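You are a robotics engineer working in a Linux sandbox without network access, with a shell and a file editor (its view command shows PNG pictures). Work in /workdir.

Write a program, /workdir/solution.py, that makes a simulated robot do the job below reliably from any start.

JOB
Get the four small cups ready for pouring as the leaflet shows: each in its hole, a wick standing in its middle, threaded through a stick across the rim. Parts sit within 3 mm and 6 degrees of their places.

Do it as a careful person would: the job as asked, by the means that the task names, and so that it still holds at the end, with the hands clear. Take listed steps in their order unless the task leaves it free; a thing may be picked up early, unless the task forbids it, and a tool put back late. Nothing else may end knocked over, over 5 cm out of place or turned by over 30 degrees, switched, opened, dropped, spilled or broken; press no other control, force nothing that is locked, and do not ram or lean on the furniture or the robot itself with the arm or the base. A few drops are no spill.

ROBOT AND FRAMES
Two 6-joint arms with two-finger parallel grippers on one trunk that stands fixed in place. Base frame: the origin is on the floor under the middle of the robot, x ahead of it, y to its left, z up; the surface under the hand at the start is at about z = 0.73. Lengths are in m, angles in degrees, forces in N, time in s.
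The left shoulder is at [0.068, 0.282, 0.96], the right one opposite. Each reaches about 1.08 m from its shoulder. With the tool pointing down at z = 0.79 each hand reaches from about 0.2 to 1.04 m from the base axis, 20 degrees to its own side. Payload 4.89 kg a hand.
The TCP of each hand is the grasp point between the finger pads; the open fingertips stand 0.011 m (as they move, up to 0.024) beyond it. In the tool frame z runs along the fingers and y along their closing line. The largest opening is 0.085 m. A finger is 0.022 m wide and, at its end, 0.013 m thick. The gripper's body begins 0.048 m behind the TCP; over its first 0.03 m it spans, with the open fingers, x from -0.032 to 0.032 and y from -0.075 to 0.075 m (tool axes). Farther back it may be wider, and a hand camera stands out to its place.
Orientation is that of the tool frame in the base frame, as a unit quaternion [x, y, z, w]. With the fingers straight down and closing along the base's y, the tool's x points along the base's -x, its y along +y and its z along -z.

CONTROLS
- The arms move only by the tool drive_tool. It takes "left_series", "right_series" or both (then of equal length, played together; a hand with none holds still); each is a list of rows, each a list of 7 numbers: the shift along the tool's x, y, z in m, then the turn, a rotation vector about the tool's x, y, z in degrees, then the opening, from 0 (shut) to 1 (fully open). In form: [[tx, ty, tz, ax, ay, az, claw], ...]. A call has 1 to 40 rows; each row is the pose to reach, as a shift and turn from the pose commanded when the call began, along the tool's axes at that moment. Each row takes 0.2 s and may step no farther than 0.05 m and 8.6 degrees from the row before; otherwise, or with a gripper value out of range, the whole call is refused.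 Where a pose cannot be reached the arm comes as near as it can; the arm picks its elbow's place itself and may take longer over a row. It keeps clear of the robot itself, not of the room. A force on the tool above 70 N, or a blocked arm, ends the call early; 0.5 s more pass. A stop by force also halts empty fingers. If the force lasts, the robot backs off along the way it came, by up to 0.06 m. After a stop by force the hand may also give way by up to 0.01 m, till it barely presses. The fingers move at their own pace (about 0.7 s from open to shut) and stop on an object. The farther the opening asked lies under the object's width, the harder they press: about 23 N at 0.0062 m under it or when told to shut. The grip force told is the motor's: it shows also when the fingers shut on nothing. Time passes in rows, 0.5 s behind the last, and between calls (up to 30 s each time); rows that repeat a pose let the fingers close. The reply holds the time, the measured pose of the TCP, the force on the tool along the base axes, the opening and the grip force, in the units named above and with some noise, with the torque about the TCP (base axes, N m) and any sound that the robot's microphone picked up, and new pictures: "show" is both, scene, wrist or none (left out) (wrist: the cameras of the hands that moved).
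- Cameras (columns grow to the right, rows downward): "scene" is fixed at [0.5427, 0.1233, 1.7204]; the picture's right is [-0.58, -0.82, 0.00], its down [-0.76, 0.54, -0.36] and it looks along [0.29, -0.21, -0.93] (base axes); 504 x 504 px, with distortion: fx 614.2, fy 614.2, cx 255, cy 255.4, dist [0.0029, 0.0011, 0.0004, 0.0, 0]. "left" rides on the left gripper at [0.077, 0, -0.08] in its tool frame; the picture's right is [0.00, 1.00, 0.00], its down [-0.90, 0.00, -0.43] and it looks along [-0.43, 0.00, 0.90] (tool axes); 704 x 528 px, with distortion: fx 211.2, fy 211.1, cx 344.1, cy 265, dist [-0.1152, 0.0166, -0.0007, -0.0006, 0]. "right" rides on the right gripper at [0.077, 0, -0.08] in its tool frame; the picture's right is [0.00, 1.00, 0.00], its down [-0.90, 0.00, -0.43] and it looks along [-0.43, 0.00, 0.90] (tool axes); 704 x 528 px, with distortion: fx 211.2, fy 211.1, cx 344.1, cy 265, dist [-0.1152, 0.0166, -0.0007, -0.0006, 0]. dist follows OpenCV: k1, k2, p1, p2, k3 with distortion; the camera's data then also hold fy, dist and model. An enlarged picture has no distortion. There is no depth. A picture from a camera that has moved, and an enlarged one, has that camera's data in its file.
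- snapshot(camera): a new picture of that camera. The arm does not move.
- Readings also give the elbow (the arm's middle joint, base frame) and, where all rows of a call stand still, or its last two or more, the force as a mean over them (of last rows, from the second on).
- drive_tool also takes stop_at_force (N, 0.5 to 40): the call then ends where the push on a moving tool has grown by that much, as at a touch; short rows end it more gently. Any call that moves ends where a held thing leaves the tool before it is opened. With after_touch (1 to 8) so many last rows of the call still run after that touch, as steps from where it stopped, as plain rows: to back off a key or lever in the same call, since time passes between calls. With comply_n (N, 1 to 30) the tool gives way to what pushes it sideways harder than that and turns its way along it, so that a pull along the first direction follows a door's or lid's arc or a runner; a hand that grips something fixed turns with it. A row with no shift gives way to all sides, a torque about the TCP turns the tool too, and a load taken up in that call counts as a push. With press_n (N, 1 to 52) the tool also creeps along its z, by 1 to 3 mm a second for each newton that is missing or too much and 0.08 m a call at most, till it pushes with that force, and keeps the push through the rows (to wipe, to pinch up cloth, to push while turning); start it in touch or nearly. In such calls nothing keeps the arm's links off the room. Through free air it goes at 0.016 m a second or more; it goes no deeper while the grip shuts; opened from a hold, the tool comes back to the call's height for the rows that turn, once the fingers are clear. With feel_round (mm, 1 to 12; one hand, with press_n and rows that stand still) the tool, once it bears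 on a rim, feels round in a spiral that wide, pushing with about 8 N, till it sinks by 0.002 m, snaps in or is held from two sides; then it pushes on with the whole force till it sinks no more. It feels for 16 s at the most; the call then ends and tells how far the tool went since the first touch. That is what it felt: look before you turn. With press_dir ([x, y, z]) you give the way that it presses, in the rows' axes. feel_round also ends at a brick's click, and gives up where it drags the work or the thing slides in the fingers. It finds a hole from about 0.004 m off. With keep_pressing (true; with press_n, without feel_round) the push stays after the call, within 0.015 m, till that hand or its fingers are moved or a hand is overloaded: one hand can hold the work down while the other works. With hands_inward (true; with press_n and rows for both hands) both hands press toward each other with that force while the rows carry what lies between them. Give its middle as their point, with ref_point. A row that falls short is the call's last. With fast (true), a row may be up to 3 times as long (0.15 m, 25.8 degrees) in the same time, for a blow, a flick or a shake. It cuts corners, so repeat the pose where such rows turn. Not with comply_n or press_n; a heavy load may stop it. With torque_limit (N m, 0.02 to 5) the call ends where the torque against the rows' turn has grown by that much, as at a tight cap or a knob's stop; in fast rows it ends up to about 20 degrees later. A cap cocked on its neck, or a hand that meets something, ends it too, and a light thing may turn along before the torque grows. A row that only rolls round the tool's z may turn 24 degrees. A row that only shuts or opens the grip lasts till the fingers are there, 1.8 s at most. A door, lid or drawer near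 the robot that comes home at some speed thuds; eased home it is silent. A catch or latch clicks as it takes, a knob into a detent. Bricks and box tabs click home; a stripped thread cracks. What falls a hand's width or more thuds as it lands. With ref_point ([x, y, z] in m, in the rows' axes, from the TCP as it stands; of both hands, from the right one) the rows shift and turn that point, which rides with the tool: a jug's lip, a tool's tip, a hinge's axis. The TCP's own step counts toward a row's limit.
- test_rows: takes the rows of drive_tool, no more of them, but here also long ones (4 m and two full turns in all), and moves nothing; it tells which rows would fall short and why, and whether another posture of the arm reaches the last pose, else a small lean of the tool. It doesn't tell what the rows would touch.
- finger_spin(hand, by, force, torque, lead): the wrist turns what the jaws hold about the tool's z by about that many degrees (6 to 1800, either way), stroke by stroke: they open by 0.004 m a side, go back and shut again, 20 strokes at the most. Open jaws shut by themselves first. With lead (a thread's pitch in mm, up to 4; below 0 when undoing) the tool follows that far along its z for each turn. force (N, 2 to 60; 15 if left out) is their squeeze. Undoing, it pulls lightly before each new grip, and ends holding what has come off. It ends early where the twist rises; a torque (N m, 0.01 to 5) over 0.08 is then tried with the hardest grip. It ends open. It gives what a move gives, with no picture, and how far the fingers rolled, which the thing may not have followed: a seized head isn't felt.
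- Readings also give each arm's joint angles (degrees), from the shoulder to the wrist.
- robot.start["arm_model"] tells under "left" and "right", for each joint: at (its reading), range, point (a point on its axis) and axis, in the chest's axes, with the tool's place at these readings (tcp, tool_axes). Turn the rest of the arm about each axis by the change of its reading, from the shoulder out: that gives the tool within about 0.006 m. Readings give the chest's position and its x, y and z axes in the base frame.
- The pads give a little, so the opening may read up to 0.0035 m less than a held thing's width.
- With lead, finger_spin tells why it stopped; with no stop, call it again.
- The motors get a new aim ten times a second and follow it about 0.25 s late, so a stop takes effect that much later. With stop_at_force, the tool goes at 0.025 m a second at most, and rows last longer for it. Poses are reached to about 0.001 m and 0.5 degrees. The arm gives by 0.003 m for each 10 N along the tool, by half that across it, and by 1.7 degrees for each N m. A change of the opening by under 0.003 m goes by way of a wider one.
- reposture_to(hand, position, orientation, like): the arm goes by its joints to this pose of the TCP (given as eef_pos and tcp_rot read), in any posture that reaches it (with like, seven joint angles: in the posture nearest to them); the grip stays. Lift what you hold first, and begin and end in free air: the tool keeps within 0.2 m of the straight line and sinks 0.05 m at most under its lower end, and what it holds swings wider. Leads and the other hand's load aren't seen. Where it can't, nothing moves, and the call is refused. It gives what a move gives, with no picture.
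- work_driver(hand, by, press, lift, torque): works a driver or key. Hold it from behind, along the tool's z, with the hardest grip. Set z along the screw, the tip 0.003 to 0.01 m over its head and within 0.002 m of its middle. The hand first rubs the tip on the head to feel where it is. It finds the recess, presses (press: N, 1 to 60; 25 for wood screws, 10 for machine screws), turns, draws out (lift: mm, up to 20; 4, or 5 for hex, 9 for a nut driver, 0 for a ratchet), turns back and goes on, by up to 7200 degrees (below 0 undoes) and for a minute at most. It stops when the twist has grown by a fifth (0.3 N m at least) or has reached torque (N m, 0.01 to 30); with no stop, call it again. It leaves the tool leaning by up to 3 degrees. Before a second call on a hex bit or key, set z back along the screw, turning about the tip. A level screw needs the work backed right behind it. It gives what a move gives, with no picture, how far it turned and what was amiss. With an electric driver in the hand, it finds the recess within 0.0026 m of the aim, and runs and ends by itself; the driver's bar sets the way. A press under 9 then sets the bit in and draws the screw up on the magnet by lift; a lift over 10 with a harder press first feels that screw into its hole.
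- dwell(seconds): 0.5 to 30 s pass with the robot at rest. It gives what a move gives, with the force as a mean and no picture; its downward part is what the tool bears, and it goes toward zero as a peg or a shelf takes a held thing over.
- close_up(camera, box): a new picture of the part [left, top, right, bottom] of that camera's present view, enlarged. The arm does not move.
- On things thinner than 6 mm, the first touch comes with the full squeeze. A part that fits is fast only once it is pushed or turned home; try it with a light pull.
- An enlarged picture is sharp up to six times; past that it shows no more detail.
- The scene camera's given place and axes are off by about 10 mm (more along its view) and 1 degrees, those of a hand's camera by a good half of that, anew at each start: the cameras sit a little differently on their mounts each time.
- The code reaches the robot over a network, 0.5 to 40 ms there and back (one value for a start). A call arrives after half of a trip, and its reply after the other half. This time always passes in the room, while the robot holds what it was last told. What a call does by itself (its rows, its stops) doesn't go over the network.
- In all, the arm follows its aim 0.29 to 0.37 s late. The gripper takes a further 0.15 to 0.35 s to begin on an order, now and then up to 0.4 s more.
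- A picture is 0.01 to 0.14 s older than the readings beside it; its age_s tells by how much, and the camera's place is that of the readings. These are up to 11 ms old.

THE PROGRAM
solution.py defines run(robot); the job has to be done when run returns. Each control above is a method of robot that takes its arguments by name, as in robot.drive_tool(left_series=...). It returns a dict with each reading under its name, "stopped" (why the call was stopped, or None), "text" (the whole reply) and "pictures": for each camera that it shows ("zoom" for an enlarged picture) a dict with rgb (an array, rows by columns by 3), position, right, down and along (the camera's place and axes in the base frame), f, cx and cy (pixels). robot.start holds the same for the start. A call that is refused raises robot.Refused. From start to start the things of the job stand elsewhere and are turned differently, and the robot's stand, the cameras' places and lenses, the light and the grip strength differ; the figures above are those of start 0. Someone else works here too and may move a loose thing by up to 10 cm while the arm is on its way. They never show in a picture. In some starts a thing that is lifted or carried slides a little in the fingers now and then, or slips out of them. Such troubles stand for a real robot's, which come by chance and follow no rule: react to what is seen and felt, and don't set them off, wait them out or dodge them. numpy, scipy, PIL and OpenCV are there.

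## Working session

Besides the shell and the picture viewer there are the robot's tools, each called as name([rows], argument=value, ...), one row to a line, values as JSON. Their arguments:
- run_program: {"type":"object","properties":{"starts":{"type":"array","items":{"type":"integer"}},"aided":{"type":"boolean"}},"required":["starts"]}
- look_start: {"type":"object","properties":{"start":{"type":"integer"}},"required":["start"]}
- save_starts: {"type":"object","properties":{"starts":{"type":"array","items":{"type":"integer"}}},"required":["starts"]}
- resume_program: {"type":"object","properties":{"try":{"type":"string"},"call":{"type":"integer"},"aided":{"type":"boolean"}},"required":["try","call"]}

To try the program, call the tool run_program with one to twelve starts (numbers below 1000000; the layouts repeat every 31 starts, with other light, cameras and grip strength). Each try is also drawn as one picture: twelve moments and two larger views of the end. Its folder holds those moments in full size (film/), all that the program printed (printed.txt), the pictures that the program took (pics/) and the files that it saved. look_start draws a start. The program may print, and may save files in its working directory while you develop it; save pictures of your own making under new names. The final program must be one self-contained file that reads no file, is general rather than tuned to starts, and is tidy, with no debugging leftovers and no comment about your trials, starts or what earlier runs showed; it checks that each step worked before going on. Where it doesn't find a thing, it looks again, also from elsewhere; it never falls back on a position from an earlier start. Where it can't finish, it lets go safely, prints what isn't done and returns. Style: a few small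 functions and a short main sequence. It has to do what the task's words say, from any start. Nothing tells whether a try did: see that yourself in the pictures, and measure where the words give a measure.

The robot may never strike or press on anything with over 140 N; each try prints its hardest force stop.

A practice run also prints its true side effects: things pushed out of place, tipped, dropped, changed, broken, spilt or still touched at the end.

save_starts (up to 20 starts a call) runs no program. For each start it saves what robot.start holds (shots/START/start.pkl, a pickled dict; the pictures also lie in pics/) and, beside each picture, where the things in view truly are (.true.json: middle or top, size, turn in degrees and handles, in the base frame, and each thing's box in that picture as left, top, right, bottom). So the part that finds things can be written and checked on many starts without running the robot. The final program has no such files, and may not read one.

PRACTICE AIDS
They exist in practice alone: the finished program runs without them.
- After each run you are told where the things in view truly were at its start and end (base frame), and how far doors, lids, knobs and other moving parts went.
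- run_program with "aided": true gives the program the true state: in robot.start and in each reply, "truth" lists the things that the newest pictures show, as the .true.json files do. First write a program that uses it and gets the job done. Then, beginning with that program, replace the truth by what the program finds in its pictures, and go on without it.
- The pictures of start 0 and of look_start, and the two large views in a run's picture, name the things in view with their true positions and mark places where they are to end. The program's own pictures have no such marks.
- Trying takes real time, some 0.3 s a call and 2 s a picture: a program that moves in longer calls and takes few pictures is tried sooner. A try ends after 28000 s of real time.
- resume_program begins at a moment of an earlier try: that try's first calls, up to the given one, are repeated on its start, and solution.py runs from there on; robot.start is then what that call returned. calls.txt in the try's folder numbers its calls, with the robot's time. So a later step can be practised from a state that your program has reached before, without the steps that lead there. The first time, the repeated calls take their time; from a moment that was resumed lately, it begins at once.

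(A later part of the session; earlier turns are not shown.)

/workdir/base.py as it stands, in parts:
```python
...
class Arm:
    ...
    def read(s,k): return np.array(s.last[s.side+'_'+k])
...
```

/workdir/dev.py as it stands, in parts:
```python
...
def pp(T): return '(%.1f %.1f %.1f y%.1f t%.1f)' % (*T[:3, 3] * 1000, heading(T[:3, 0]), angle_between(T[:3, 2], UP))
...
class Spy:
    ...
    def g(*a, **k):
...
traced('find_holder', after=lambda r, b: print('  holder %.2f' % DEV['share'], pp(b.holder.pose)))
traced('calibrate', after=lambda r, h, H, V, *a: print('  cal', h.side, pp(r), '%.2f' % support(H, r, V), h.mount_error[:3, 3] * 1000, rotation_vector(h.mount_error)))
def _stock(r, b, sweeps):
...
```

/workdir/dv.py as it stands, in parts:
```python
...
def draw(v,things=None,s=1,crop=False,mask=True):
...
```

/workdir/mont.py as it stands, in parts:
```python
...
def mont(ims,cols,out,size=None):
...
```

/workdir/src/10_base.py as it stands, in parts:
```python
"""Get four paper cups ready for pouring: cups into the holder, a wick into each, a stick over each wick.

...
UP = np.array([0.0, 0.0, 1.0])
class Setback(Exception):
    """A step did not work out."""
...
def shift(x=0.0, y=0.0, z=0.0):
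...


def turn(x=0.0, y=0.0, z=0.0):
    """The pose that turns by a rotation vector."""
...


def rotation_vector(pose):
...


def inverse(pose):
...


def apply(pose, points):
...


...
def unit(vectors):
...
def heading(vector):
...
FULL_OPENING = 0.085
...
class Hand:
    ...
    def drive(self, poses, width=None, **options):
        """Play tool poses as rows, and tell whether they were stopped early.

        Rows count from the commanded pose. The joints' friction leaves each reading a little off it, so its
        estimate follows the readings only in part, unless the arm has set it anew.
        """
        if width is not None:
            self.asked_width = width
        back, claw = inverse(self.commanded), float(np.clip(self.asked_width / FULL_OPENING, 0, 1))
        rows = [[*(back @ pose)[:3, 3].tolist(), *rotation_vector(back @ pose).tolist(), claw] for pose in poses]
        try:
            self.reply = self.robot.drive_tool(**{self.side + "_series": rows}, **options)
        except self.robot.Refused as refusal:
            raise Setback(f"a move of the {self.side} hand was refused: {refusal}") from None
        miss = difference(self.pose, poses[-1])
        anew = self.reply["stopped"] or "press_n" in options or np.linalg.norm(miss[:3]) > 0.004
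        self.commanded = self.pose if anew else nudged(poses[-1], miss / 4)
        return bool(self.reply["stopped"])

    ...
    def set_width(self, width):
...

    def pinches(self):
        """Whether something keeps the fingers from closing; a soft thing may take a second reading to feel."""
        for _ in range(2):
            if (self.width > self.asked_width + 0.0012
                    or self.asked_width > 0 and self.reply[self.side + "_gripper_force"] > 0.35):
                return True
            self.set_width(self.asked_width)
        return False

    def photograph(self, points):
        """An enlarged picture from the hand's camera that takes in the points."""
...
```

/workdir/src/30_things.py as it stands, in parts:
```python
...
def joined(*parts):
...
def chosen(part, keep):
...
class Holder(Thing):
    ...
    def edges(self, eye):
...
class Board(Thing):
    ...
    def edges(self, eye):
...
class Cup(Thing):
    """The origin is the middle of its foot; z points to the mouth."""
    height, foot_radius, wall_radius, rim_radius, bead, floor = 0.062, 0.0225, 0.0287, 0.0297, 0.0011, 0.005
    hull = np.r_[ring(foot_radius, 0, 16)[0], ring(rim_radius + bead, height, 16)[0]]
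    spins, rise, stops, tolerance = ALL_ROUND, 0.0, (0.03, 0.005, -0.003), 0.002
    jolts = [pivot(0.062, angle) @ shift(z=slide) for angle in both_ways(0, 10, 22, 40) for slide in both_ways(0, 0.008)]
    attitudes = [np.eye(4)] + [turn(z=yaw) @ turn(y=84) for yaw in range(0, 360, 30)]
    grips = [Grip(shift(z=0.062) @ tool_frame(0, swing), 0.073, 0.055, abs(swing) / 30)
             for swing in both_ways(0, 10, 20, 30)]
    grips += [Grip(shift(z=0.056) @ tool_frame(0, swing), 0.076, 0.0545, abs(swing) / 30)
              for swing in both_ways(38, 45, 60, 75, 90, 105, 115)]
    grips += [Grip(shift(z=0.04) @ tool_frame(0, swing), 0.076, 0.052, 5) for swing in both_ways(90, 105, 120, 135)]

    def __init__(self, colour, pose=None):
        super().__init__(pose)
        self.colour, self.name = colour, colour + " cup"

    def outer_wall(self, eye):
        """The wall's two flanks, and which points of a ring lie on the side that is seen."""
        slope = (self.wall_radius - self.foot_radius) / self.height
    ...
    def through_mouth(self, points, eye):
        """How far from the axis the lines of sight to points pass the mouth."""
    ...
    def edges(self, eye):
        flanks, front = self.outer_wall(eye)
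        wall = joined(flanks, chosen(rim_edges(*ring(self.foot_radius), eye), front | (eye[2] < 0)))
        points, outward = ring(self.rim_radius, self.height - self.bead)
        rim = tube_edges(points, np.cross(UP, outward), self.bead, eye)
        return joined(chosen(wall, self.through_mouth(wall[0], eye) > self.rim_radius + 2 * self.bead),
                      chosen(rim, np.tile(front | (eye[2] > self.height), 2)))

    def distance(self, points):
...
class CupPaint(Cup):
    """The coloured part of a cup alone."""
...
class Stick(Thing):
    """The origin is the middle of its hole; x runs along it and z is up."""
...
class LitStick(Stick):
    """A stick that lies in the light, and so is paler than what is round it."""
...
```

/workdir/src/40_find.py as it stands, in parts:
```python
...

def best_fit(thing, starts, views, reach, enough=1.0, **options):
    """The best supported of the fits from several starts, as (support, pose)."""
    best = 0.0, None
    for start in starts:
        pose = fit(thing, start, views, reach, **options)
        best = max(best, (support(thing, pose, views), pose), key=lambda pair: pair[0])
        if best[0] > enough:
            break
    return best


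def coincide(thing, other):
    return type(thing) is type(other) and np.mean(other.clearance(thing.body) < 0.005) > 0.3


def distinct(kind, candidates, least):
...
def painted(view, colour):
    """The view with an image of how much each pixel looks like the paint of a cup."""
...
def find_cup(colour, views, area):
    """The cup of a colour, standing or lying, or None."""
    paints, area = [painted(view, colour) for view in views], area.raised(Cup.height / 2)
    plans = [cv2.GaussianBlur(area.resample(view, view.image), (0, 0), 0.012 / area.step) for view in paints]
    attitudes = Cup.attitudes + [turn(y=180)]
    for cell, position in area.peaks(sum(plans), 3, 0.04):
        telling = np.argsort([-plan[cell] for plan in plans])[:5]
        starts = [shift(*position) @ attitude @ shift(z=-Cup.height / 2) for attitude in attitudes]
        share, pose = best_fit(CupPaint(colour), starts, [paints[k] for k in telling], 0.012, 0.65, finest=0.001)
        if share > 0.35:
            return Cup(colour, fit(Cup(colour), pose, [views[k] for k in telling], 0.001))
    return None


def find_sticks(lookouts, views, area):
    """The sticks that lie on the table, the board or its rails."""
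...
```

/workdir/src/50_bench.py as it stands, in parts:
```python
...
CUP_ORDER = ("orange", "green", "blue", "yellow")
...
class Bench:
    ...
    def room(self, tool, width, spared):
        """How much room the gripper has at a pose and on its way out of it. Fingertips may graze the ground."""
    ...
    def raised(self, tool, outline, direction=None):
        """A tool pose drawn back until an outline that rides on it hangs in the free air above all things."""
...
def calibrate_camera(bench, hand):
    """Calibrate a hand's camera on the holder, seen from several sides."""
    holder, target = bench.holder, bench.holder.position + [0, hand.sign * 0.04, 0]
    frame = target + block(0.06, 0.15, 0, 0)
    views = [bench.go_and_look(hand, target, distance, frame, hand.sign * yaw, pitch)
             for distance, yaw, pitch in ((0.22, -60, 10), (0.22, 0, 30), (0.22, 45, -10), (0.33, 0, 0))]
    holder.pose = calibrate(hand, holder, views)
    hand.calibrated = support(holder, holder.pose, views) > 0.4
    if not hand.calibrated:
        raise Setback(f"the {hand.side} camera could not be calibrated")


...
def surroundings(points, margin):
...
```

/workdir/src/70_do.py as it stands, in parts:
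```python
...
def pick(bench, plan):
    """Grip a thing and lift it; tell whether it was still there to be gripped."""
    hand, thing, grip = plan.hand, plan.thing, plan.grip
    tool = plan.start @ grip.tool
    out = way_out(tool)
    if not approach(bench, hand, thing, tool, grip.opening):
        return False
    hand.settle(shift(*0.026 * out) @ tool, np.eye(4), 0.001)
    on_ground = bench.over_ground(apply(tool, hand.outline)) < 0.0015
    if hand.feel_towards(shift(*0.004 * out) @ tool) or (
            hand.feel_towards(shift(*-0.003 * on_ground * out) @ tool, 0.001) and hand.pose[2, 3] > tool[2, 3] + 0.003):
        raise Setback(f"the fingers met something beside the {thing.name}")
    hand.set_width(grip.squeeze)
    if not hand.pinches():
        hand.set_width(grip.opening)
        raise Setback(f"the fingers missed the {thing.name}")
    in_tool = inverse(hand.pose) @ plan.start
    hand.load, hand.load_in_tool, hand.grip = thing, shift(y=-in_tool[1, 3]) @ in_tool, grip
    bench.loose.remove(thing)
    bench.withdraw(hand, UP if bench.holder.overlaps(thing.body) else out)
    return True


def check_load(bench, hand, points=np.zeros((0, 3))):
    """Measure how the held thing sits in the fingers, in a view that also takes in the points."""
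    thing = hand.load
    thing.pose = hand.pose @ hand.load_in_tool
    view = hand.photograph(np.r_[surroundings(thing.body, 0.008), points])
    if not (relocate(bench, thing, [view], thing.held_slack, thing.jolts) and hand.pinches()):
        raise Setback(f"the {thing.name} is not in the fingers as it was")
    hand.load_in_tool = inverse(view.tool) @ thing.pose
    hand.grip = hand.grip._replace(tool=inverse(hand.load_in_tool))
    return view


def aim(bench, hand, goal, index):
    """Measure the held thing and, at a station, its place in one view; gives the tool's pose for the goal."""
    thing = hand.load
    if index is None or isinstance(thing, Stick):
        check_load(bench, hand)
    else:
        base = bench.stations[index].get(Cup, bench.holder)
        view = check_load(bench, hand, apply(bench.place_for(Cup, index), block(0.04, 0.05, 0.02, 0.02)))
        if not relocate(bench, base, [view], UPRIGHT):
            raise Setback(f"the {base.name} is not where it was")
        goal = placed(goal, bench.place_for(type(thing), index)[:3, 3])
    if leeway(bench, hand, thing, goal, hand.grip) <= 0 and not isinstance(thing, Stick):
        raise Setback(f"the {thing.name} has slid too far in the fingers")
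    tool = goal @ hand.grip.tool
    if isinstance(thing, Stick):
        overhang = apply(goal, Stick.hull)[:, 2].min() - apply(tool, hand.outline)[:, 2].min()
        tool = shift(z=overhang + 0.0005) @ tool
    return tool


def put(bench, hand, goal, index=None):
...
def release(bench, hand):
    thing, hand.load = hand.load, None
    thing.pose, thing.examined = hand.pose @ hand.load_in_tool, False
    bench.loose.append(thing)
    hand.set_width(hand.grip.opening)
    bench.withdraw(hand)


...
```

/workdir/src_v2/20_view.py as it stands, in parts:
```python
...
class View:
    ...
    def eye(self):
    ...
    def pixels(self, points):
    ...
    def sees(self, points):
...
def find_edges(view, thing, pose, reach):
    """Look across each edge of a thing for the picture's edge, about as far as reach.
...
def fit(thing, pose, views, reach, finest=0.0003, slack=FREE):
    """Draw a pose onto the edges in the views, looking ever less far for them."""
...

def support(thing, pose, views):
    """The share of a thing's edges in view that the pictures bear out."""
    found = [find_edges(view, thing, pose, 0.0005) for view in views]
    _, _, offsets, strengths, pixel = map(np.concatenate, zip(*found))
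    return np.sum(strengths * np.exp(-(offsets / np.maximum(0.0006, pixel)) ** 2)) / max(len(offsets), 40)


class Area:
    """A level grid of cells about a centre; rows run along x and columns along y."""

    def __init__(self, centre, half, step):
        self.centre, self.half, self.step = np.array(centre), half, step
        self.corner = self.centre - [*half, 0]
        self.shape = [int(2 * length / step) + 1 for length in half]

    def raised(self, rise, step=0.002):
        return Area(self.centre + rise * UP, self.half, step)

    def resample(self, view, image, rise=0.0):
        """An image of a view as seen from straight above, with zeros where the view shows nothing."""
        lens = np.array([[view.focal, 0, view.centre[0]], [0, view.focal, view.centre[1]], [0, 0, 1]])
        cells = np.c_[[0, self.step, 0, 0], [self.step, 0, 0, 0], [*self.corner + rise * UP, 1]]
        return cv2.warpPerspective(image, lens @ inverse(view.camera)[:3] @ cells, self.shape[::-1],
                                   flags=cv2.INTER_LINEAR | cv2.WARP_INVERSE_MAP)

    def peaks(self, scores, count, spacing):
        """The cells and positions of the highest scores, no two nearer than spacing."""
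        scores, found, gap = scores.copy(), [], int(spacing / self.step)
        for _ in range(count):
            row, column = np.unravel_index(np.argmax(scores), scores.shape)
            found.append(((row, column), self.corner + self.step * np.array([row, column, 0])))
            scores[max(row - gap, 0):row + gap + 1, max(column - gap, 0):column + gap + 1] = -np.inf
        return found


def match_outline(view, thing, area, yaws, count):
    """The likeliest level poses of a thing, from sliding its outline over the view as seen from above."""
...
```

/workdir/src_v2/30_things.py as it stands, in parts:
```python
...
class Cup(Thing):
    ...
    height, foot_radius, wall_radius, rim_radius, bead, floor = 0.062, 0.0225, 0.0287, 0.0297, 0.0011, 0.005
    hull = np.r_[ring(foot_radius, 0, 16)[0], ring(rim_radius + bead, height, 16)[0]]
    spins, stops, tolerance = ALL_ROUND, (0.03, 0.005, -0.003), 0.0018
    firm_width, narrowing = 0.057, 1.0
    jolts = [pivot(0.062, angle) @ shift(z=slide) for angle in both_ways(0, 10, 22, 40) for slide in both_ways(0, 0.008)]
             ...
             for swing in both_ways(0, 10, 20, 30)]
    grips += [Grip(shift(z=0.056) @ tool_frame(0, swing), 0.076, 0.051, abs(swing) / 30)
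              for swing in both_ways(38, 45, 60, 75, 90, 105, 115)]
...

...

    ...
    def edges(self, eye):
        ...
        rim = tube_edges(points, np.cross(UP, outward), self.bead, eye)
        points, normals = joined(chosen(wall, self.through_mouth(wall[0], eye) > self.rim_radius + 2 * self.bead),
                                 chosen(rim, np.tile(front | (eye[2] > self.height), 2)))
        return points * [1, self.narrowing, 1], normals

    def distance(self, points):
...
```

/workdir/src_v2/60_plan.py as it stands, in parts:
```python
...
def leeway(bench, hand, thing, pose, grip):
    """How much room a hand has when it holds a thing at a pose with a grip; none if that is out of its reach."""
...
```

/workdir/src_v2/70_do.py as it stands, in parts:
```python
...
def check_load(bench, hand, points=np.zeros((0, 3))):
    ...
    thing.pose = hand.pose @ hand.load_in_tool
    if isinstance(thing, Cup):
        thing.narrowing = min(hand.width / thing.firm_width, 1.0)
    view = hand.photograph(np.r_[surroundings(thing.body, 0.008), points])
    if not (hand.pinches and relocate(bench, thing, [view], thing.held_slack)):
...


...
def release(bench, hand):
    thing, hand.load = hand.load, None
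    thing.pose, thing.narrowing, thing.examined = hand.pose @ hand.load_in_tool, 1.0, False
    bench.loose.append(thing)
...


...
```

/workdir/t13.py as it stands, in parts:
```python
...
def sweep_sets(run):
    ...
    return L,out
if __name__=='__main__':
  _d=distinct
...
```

View /workdir/v/a.png

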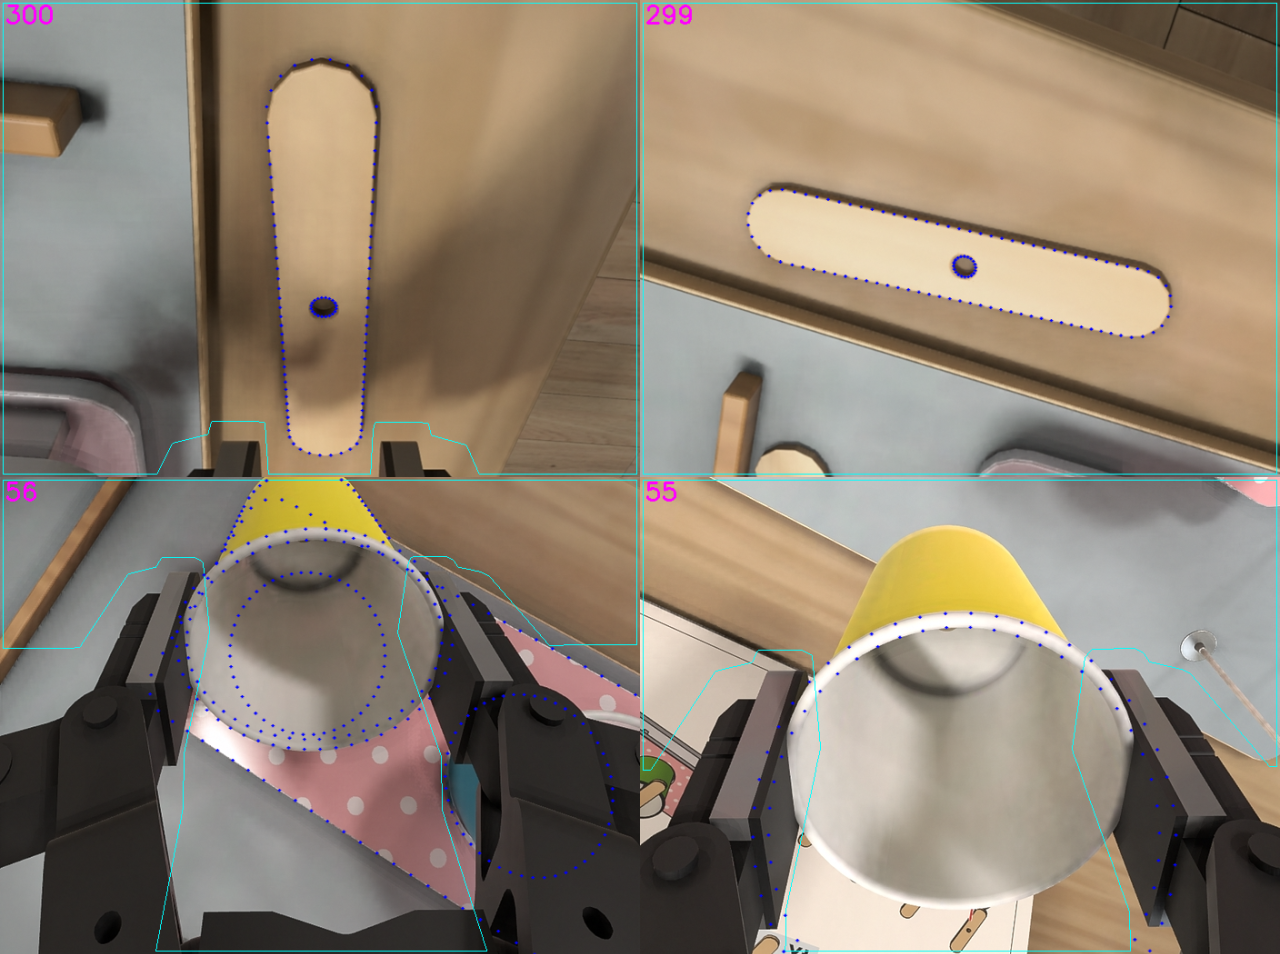

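```bash
cd /workdir && cat > ed.py <<'E'
def sub(f,a,b):
    f='/workdir/'+(f if '.' in f else {'1':'src/10_base.py','2':'src/20_view.py','3':'src/30_things.py','4':'src/40_find.py','5':'src/50_bench.py','6':'src/60_plan.py','7':'src/70_do.py'}[f])
    s=open(f).read(); assert s.count(a)==1,(f,a,s.count(a)); open(f,'w').write(s.replace(a,b))
def between(f,a,b,new):
    f='/workdir/'+(f if '.' in f else {'1':'src/10_base.py','2':'src/20_view.py','3':'src/30_things.py','4':'src/40_find.py','5':'src/50_bench.py','6':'src/60_plan.py','7':'src/70_do.py'}[f])
    s=open(f).read(); assert s.count(a)==1,(f,a,s.count(a)); i=s.index(a); j=s.index(b,i+1) if b else len(s); open(f,'w').write(s[:i]+new+s[j:])
E
python3 - <<'E'
from ed import *
between('2','def support(','class Area','''def support(thing, pose, views):
    """The share of a thing's edges in view that the pictures bear out, and the number of those edges."""
    found = [find_edges(view, thing, pose, 0.0005) for view in views]
    _, _, offsets, strengths, pixel = map(np.concatenate, zip(*found))
    borne_out = strengths * np.exp(-(offsets / np.maximum(0.0006, pixel)) ** 2)
    return borne_out.sum() / max(len(offsets), 40), len(offsets)


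''')
between('4','def best_fit(','def coincide','''def best_fit(thing, starts, views, reach, enough=1.0, **options):
    """Of the fits from several starts the one with the most evidence, as (supported share, pose)."""
    most, best = -np.inf, (0.0, None)
    for start in starts:
        pose = fit(thing, start, views, reach, **options)
        share, count = support(thing, pose, views)
        evidence = (share - 0.3) * max(count, 40)
        if evidence > most:
            most, best = evidence, (share, pose)
        if best[0] > enough:
            break
    return best


''')
sub('5','support(holder, holder.pose, views) > 0.4','support(holder, holder.pose, views)[0] > 0.4')
sub('dev.py',"support(H, r, V)","support(H, r, V)[0]")
sub('3','''(0.03, 0.005, -0.003), 0.002
''','''(0.03, 0.005, -0.003), 0.002
    firm_width, narrowing = 0.0577, 1.0
''')
sub('3','''        return joined(chosen(wall, self.through_mouth(wall[0], eye) > self.rim_radius + 2 * self.bead),
                      chosen(rim, np.tile(front | (eye[2] > self.height), 2)))
''','''        points, normals = joined(chosen(wall, self.through_mouth(wall[0], eye) > self.rim_radius + 2 * self.bead),
                                 chosen(rim, np.tile(front | (eye[2] > self.height), 2)))
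        return points * [1, self.narrowing, 1], normals
''')
sub('3','0.073, 0.055,','0.073, 0.054,')
sub('3','0.076, 0.0545,','0.076, 0.0535,')
sub('3','0.076, 0.052,','0.076, 0.051,')
sub('7','''    view = hand.photograph(np.r_[surroundings(thing.body, 0.008), points])''','''    if isinstance(thing, Cup):
        thing.narrowing = min(hand.width / thing.firm_width, 1.0)
    view = hand.photograph(np.r_[surroundings(thing.body, 0.008), points])''')
sub('7','thing.pose, thing.examined = hand.pose @ hand.load_in_tool, False','thing.pose, thing.narrowing, thing.examined = hand.pose @ hand.load_in_tool, 1.0, False')
sub('7','''    hand.set_width(grip.squeeze)
''','''    hand.close_to(grip.squeeze, 10 if isinstance(thing, Cup) else 1)
''')
sub('1','''        if width is not None:
            self.asked_width = width
        back, claw = inverse(self.commanded), float(np.clip(self.asked_width / FULL_OPENING, 0, 1))
        rows = [[*(back @ pose)[:3, 3].tolist(), *rotation_vector(back @ pose).tolist(), claw] for pose in poses]
''','''        widths = np.broadcast_to(self.asked_width if width is None else width, len(poses))
        steps, self.asked_width = inverse(self.commanded) @ poses, widths[-1]
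        rows = [np.r_[step[:3, 3], rotation_vector(step), np.clip(width / FULL_OPENING, 0, 1)].tolist()
                for step, width in zip(steps, widths)]
''')
sub('1','''    def pinches(self):''','''    def close_to(self, width, steps):
        """Close the fingers, the last of the way in small steps so as not to dent a soft thing."""
        if steps > 1:
            self.drive([self.commanded] * steps, np.linspace(width + 0.007, width, steps))
        self.set_width(width)

    def pinches(self):''')
sub('7','''    if leeway(bench, hand, thing, goal, hand.grip) <= 0 and not isinstance(thing, Stick):
        raise Setback(f"the {thing.name} has slid too far in the fingers")
    tool = goal @ hand.grip.tool
    if isinstance(thing, Stick):
        overhang = apply(goal, Stick.hull)[:, 2].min() - apply(tool, hand.outline)[:, 2].min()
        tool = shift(z=overhang + 0.0005) @ tool
''','''    tool = goal @ hand.grip.tool
    if isinstance(thing, Stick):
        overhang = apply(goal, Stick.hull)[:, 2].min() - apply(tool, hand.outline)[:, 2].min()
        tool = shift(z=overhang + 0.0005) @ tool
    elif bench.room(tool, hand.grip.opening, [thing]) <= 0:
        raise Setback(f"the {thing.name} has slid too far in the fingers")
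''')
E
cat > t16.py <<'E'
from t13 import *
import dv
def truth_of(V,key):
    T={}
    for v in V:
        for t in v.e['truth']:
            if key in t['name']: T[tuple(np.round(t['centre'],2))]=t
    out=[]
    for t in T.values():
        if not any(np.linalg.norm(np.subtract(t['centre'],u['centre']))<0.004 for u in out): out.append(t)
    return out
def holder_of(L):
    return [P for e in L.L for n,P,w in e.get('fits',[]) if n=='Holder'][0]
if __name__=='__main__':
  what=sys.argv[1]
  for run in sys.argv[2:]:
    run,*ks=run.split(':');L,S=sweep_sets(run);H=holder_of(L)
    for k,V in S:
        if ks and str(k) not in ks: continue
        above=V[:3]+V[6:9];views=above+V[3:6]+V[9:12]
        area = Area(np.r_[H[:2,3] + [0.06, 0], H[2,3]-0.037], (0.29, 0.58), 0.001);s='';t0=time.time()
        if 'c' in what:
            T=[t for t in truth_of(V,'paper cup')]
            for col in CUP_ORDER:
                c=find_cup(col,views,area)
                s+=' %s:%s'%(col[0],'NONE' if c is None else '%.0f'%(1000*min(np.linalg.norm(apply(c.pose,.031*UP)-t['centre']) for t in T)))
        if 's' in what:
            T=[t for t in truth_of(V,'stick') if t['centre'][2]<0.8]
            if not T: continue
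            F=find_sticks(above,views,area)
            for t in T:
                d=min([np.linalg.norm(f.position-t['centre']) for f in F],default=1)
                s+=' ok' if d<0.004 else ' MISS(%s y%d t%d d%.0f)'%(t['centre'],t['yaw'],t['tilt'],d*1000)
            s+=''.join(' GHOST(%s)'%pp(f.pose) for f in F if min(np.linalg.norm(f.position-t['centre']) for t in truth_of(V,'stick'))>0.004)
        print(run,k,s,'%.0fs'%(time.time()-t0),flush=True)
E
(python3 t16.py c 013_start4:10:30:57 013_start2:10 013_start3 011_start22:9:21:58 > o1.txt &  python3 t16.py c 013_start5:9:63 011_start17:9:39:55:79 011_start19:9:45 011_start0:9 > o2.txt; wait); cat o1.txt o2.txt; python3 dv.py 013_start4 6 320 10:22
```

```text
013_start4 10  o:NONE g:1 b:1 y:1 11s
013_start4 30  o:1 g:1 b:1 y:1 7s
013_start4 57  o:1 g:1 b:1 y:1 8s
013_start2 10  o:1 g:1 b:1 y:0 7s
013_start3 9  o:1 g:0 b:1 y:1 9s
011_start22 9  o:1 g:1 b:1 y:1 9s
011_start22 21  o:1 g:1 b:1 y:1 9s
011_start22 58  o:1 g:NONE b:NONE y:NONE 18s
013_start5 9  o:1 g:1 b:1 y:1 7s
013_start5 63  o:NONE g:NONE b:NONE y:1 16s
011_start17 9  o:1 g:1 b:1 y:1 8s
011_start17 39  o:13 g:NONE b:1 y:1 12s
011_start17 55  o:NONE g:NONE b:2 y:1 14s
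011_start17 79  o:12 g:NONE b:2 y:1 11s
011_start19 9  o:1 g:1 b:1 y:1 8s
011_start19 45  o:12 g:NONE b:NONE y:1 13s
011_start0 9  o:1 g:1 b:1 y:1 8s
```

View /workdir/v/a.png

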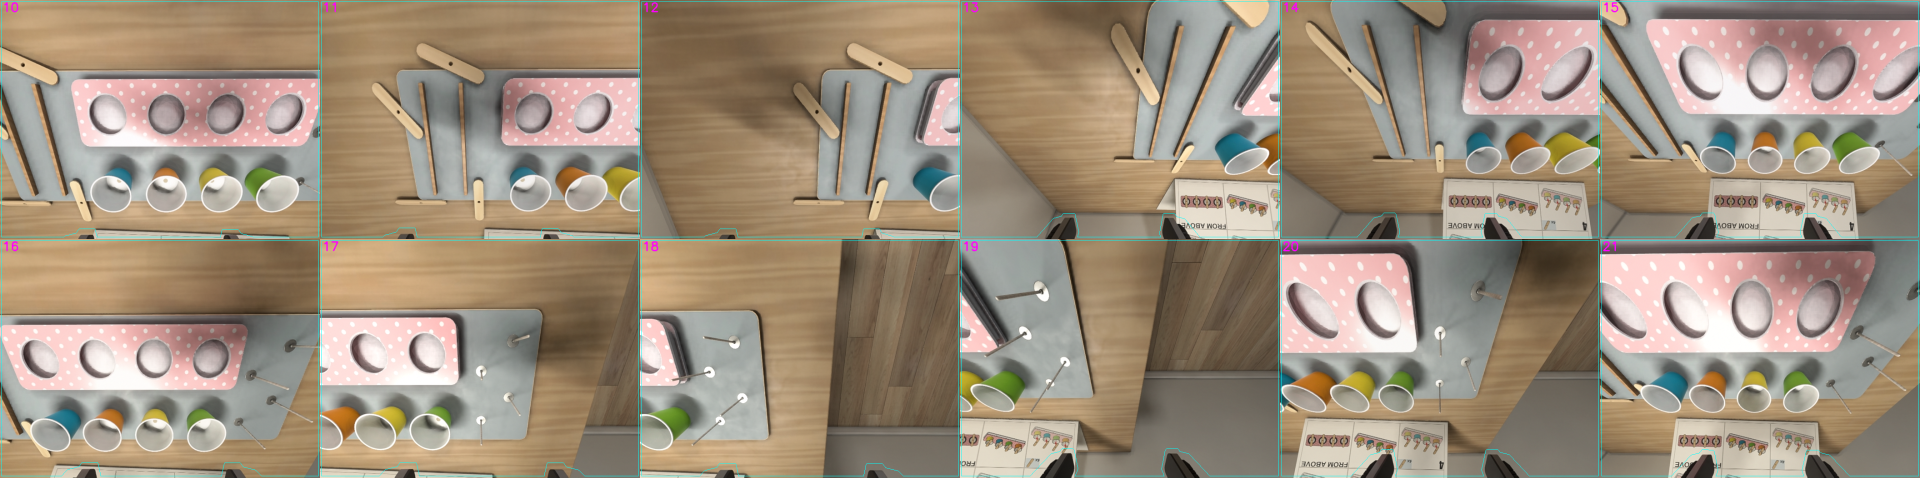

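```bash
cd /workdir && cat > t17.py <<'E'
from t16 import *
L,S=sweep_sets('013_start4');H=holder_of(L);V=S[0][1]
area = Area(np.r_[H[:2,3] + [0.06, 0], H[2,3]-0.037], (0.29, 0.58), 0.001).raised(0.031)
P=[painted(v,'orange') for v in V]
plans=[cv2.GaussianBlur(area.resample(v,v.image),(0,0),0.012/area.step) for v in P]
print([(p.round(3),sum(plans)[c].round(2)) for c,p in area.peaks(sum(plans),6,0.04)])
mont([cv2.cvtColor(np.uint8(255*p.image),cv2.COLOR_GRAY2BGR) for p in P],6,'v/a.png',320)
for k in (0,3,5,6):
    v=V[k];hsv=cv2.cvtColor(v.image,cv2.COLOR_RGB2HSV);u=v.pixels(np.array([[0.872,-0.047,0.765],[0.65,-0.1,0.73],[0.8,-0.45,0.73]])).round().astype(int)
    print([hsv[b,a] for a,b in u if 0<a<700 and 0<b<500])
E
python3 t17.py
```

```text
[(array([ 0.88, -0.05,  0.76]), np.float32(4.89)), (array([ 0.93, -0.04,  0.76]), np.float32(0.98)), (array([ 0.88, -0.09,  0.76]), np.float32(0.77)), (array([ 0.88, -0.01,  0.76]), np.float32(0.7)), (array([1.14, 0.07, 0.76]), np.float32(0.43)), (array([1.14, 0.02, 0.76]), np.float32(0.35))]
[array([28.91,  0.71,  1.07], dtype=float32)]
[array([34.1 ,  0.37,  1.02], dtype=float32)]
[array([30.83,  0.81,  0.99], dtype=float32)]
[array([30.05,  0.73,  1.1 ], dtype=float32)]
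```

View /workdir/v/a.png

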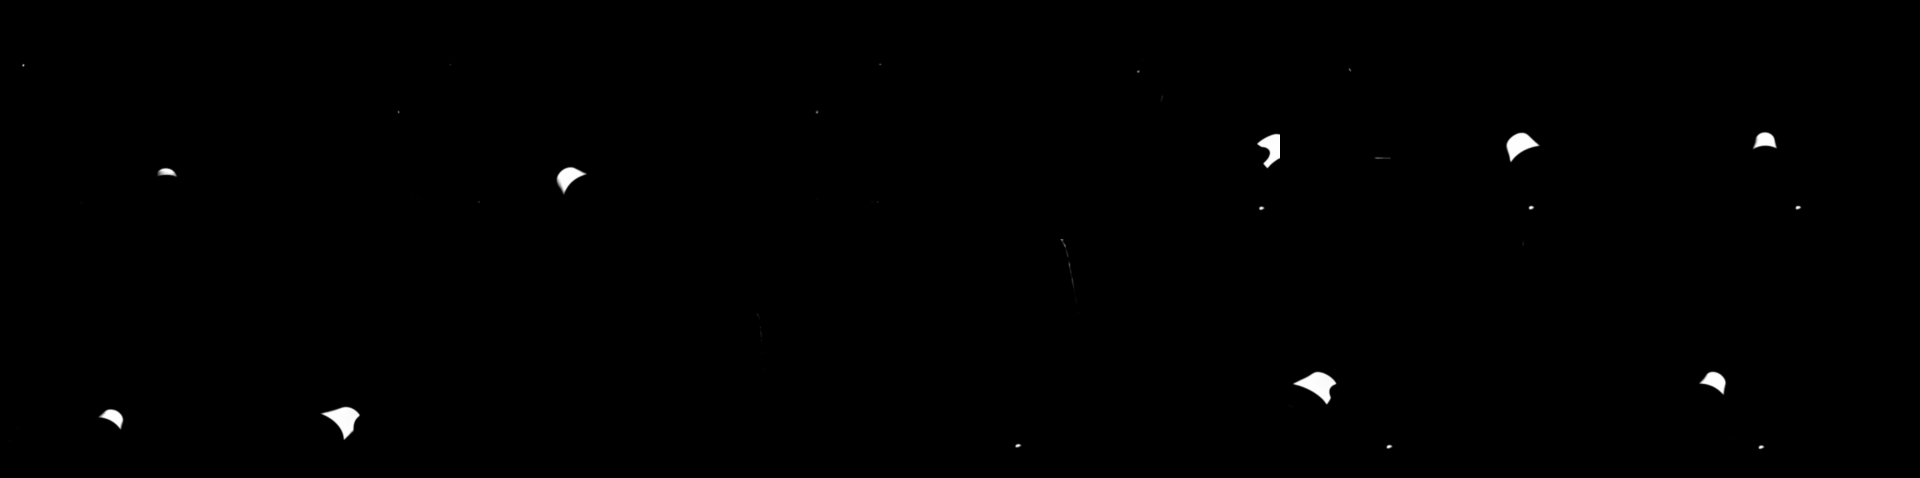

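```bash
cd /workdir && python3 - <<'E'
from ed import *
sub('4','''        starts = [shift(*position) @ attitude @ shift(z=-Cup.height / 2) for attitude in attitudes]
''','''        onward = unit(sum(unit(position - views[k].eye) for k in telling) * [1, 1, 0])
        starts = [shift(*position + depth * onward) @ attitude @ shift(z=-Cup.height / 2)
                  for depth in (0.014, 0) for attitude in attitudes]
''')
E
(python3 t16.py c 013_start4:10:30:57 013_start2:10 013_start3 011_start22:9:21 011_start17:9:39:55:79 > o1.txt;python3 t16.py s 013_start2 013_start3 011_start0:9:44:60 011_start22:9:21 011_start17:9:39:55 >>o1.txt &  python3 t16.py s  013_start4 013_start5 011_start19 > o2.txt; wait); cat o1.txt o2.txt
```

```text
Still running in the background as job /tmp/bash_jobs.1000/41ae0e64f45c (pid 4042).
```

```bash
cd /workdir && cat o1.txt o2.txt
```

```text
013_start4 10  o:NONE g:1 b:1 y:1 19s
013_start4 30  o:1 g:1 b:1 y:1 12s
013_start4 57  o:1 g:1 b:1 y:1 13s
013_start2 10  o:1 g:1 b:1 y:0 9s
013_start3 9  o:1 g:0 b:1 y:1 13s
011_start22 9  o:1 g:1 b:1 y:1 14s
011_start22 21  o:1 g:1 b:1 y:1 14s
011_start17 9  o:1 g:1 b:1 y:1 13s
011_start17 39  o:13 g:NONE b:1 y:1 18s
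011_start17 55  o:NONE g:NONE b:2 y:1 21s
011_start17 79  o:12 g:NONE b:2 y:1 16s
013_start2 10  ok ok ok ok 16s
013_start2 51  ok ok ok MISS([0.857, -0.26, 0.752] y-90 t0 d96) 15s
013_start2 71  MISS([0.635, -0.249, 0.732] y-85 t0 d128) ok ok ok 13s
013_start2 163  ok 26s
013_start3 9  ok ok ok ok 17s
011_start0 9  ok ok ok ok 15s
011_start0 44  ok ok ok ok 17s
011_start0 60  ok ok MISS([0.999, -0.315, 0.732] y-118 t0 d197) MISS([0.958, -0.215, 0.738] y-39 t9 d194) 19s
011_start22 9  ok ok ok ok 16s
011_start22 21  ok MISS([0.913, -0.34, 0.737] y-22 t13 d124) ok MISS([0.927, -0.177, 0.732] y-95 t0 d222) 17s
011_start17 9  ok ok ok ok 15s
011_start17 39  ok ok ok ok 16s
011_start17 55  ok ok MISS([0.909, -0.407, 0.737] y-112 t7 d139) MISS([0.984, -0.382, 0.732] y71 t0 d189) 16s
013_start4 10  ok ok ok MISS([0.946, -0.321, 0.737] y89 t37 d113) 16s
013_start4 30  ok ok MISS([0.942, -0.208, 0.74] y-179 t10 d200) MISS([0.946, -0.321, 0.737] y89 t37 d162) 17s
013_start4 42  ok ok ok ok 17s
013_start4 57  ok ok ok MISS([0.946, -0.321, 0.737] y89 t37 d113) 23s
013_start4 77  ok ok ok MISS([0.946, -0.321, 0.737] y89 t37 d113) 17s
013_start4 89  ok ok MISS([0.942, -0.208, 0.74] y-179 t10 d200) MISS([0.946, -0.321, 0.737] y89 t37 d162) 18s
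013_start4 140  ok ok ok ok 15s
013_start4 158  ok ok ok MISS([0.946, -0.321, 0.737] y90 t36 d113) 17s
013_start4 204  ok ok ok MISS([0.946, -0.321, 0.737] y90 t36 d113) 18s
013_start4 216  ok ok MISS([0.942, -0.208, 0.74] y-179 t10 d200) MISS([0.946, -0.321, 0.737] y90 t36 d162) 17s
013_start4 228  ok ok ok ok 13s
013_start4 262  ok ok MISS([0.946, -0.321, 0.736] y90 t36 d186) 19s
013_start4 274  ok ok ok 17s
013_start4 286  ok ok MISS([0.946, -0.321, 0.736] y90 t36 d186) 15s
013_start5 9  ok ok ok ok 15s
013_start5 63  ok ok MISS([0.869, -0.392, 0.738] y-90 t8 d83) MISS([0.896, -0.182, 0.739] y158 t10 d214) 16s
013_start5 83  ok ok ok ok 14s
013_start5 113  ok ok ok ok 26s
013_start5 129  ok ok ok ok 17s
011_start19 9  ok ok ok ok 14s
011_start19 45  ok ok ok ok 14s
011_start19 63  ok MISS([0.898, -0.303, 0.739] y-176 t9 d151) ok MISS([0.885, -0.374, 0.74] y25 t0 d152) 18s
011_start19 140  ok ok ok 15s
011_start19 179  ok 16s
011_start19 199  ok 18s
```

```bash
cd /workdir && cat > t17.py <<'E'
from t16 import *
L,S=sweep_sets('013_start4');H=holder_of(L);V=S[0][1]
area = Area(np.r_[H[:2,3] + [0.06, 0], H[2,3]-0.037], (0.29, 0.58), 0.001).raised(0.031)
P=[painted(v,'orange') for v in V]
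plans=[cv2.GaussianBlur(area.resample(v,v.image),(0,0),0.012/area.step) for v in P]
cell,pos=area.peaks(sum(plans),6,0.04)[0];tel=np.argsort([-p[cell] for p in plans])[:5];print(tel,pos)
c=CupPaint('orange')
for st in [shift(*pos-0.031*UP),shift(*pos+[.014,0,-.031]),shift(.895,-.047,.739)]:
    Q=fit(c,st,[P[k] for k in tel],0.012,finest=0.001);print(pp(Q),support(c,Q,[P[k] for k in tel]),[round(support(c,Q,[P[k]])[0],2) for k in tel])
c.pose=Q
ims=[draw(V[k],[c],2,True) for k in tel]
L2,S2=sweep_sets('013_start2');V2=dict(S2)[51]
for V,t,y,roll in ((V,(0.946,-0.321,0.737),89,37),(V2,(0.857,-0.26,0.752),90,0)):
    s=LitStick();above=V[:3]+V[6:9]
    a=Area(np.r_[t[:2],0.742],(0.29,0.58),0.001).raised(0)
    for v in above:
        G=match_outline(v,s,a,np.arange(-90,90,5),12);u=v.pixels(np.array([t]))[0]
        print(v.index,u.round(),[(i,round(heading(g[:3,0])),(np.linalg.norm(v.pixels(g[:3,3][None])[0]-u)).round()) for i,g in enumerate(G) if np.linalg.norm(v.pixels(g[:3,3][None])[0]-u)<50])
    for r in (0,roll,-roll):
        Q=fit(s,shift(*t)@turn(z=y)@turn(x=r),V,0.003);print(r,pp(Q),support(s,Q,V),[round(support(s,Q,[v])[0],2) for v in V])
    s.pose=Q
    ims+=[draw(v,[s],2,True) for v in V if v.sees(np.array([t]))[0]][:5]
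mont(ims,5,'v/a.png',380)
E
python3 t17.py
```

```text
[10  4  7 11  5] [ 0.88 -0.05  0.76]
897.5 -47.1 738.1 yaw -0.04 tilt 2.3 (np.float64(0.34549442821980564), 335) [np.float64(0.37), np.float64(0.34), np.float64(0.36), np.float64(0.36), np.float64(0.29)]
897.5 -47.1 738.1 yaw -0.03 tilt 2.3 (np.float64(0.34647552422357775), 335) [np.float64(0.37), np.float64(0.35), np.float64(0.36), np.float64(0.37), np.float64(0.29)]
897.5 -47.0 738.1 yaw -0.03 tilt 2.3 (np.float64(0.34448403825962864), 335) [np.float64(0.36), np.float64(0.34), np.float64(0.36), np.float64(0.36), np.float64(0.29)]
10 [ 55. 447.] []
11 [223. 445.] []
12 [393. 446.] []
16 [-33. 444.] []
17 [-214.  444.] []
18 [-377.  445.] []
0 944.8 -322.1 736.3 yaw 88.80 tilt 29.5 (np.float64(0.6282635924205059), 723) [np.float64(0.7), np.float64(0.68), np.float64(0.69), np.float64(0.6), np.float64(0.59), np.float64(0.58), np.float64(0.29), np.float64(0.0), np.float64(0.0), np.float64(0.0), np.float64(0.0), np.float64(0.5)]
37 944.7 -322.1 736.5 yaw 88.66 tilt 29.8 (np.float64(0.6322714643050434), 723) [np.float64(0.7), np.float64(0.68), np.float64(0.7), np.float64(0.58), np.float64(0.59), np.float64(0.6), np.float64(0.3), np.float64(0.0), np.float64(0.0), np.float64(0.0), np.float64(0.0), np.float64(0.53)]
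-37 940.9 -318.8 748.4 yaw 89.38 tilt 91.3 (np.float64(0.41884423718645075), 702) [np.float64(0.59), np.float64(0.55), np.float64(0.51), np.float64(0.35), np.float64(0.33), np.float64(0.31), np.float64(0.08), np.float64(0.0), np.float64(0.0), np.float64(0.0), np.float64(0.0), np.float64(0.26)]
51 [176. 537.] []
52 [331. 536.] []
53 [486. 535.] []
57 [ -3. 536.] []
58 [-165.  535.] []
59 [-327.  536.] []
0 856.8 -260.7 752.1 yaw 90.38 tilt 2.1 (np.float64(0.8939882084698865), 439) [np.float64(0.0), np.float64(0.0), np.float64(0.0), np.float64(0.87), np.float64(0.92), np.float64(0.89), np.float64(0.0), np.float64(0.0), np.float64(0.0), np.float64(0.0), np.float64(0.31), np.float64(0.9)]
0 856.8 -260.7 752.1 yaw 90.38 tilt 2.1 (np.float64(0.8939882084698865), 439) [np.float64(0.0), np.float64(0.0), np.float64(0.0), np.float64(0.87), np.float64(0.92), np.float64(0.89), np.float64(0.0), np.float64(0.0), np.float64(0.0), np.float64(0.0), np.float64(0.31), np.float64(0.9)]
0 856.8 -260.7 752.1 yaw 90.38 tilt 2.1 (np.float64(0.8939882084698865), 439) [np.float64(0.0), np.float64(0.0), np.float64(0.0), np.float64(0.87), np.float64(0.92), np.float64(0.89), np.float64(0.0), np.float64(0.0), np.float64(0.0), np.float64(0.0), np.float64(0.31), np.float64(0.9)]
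```

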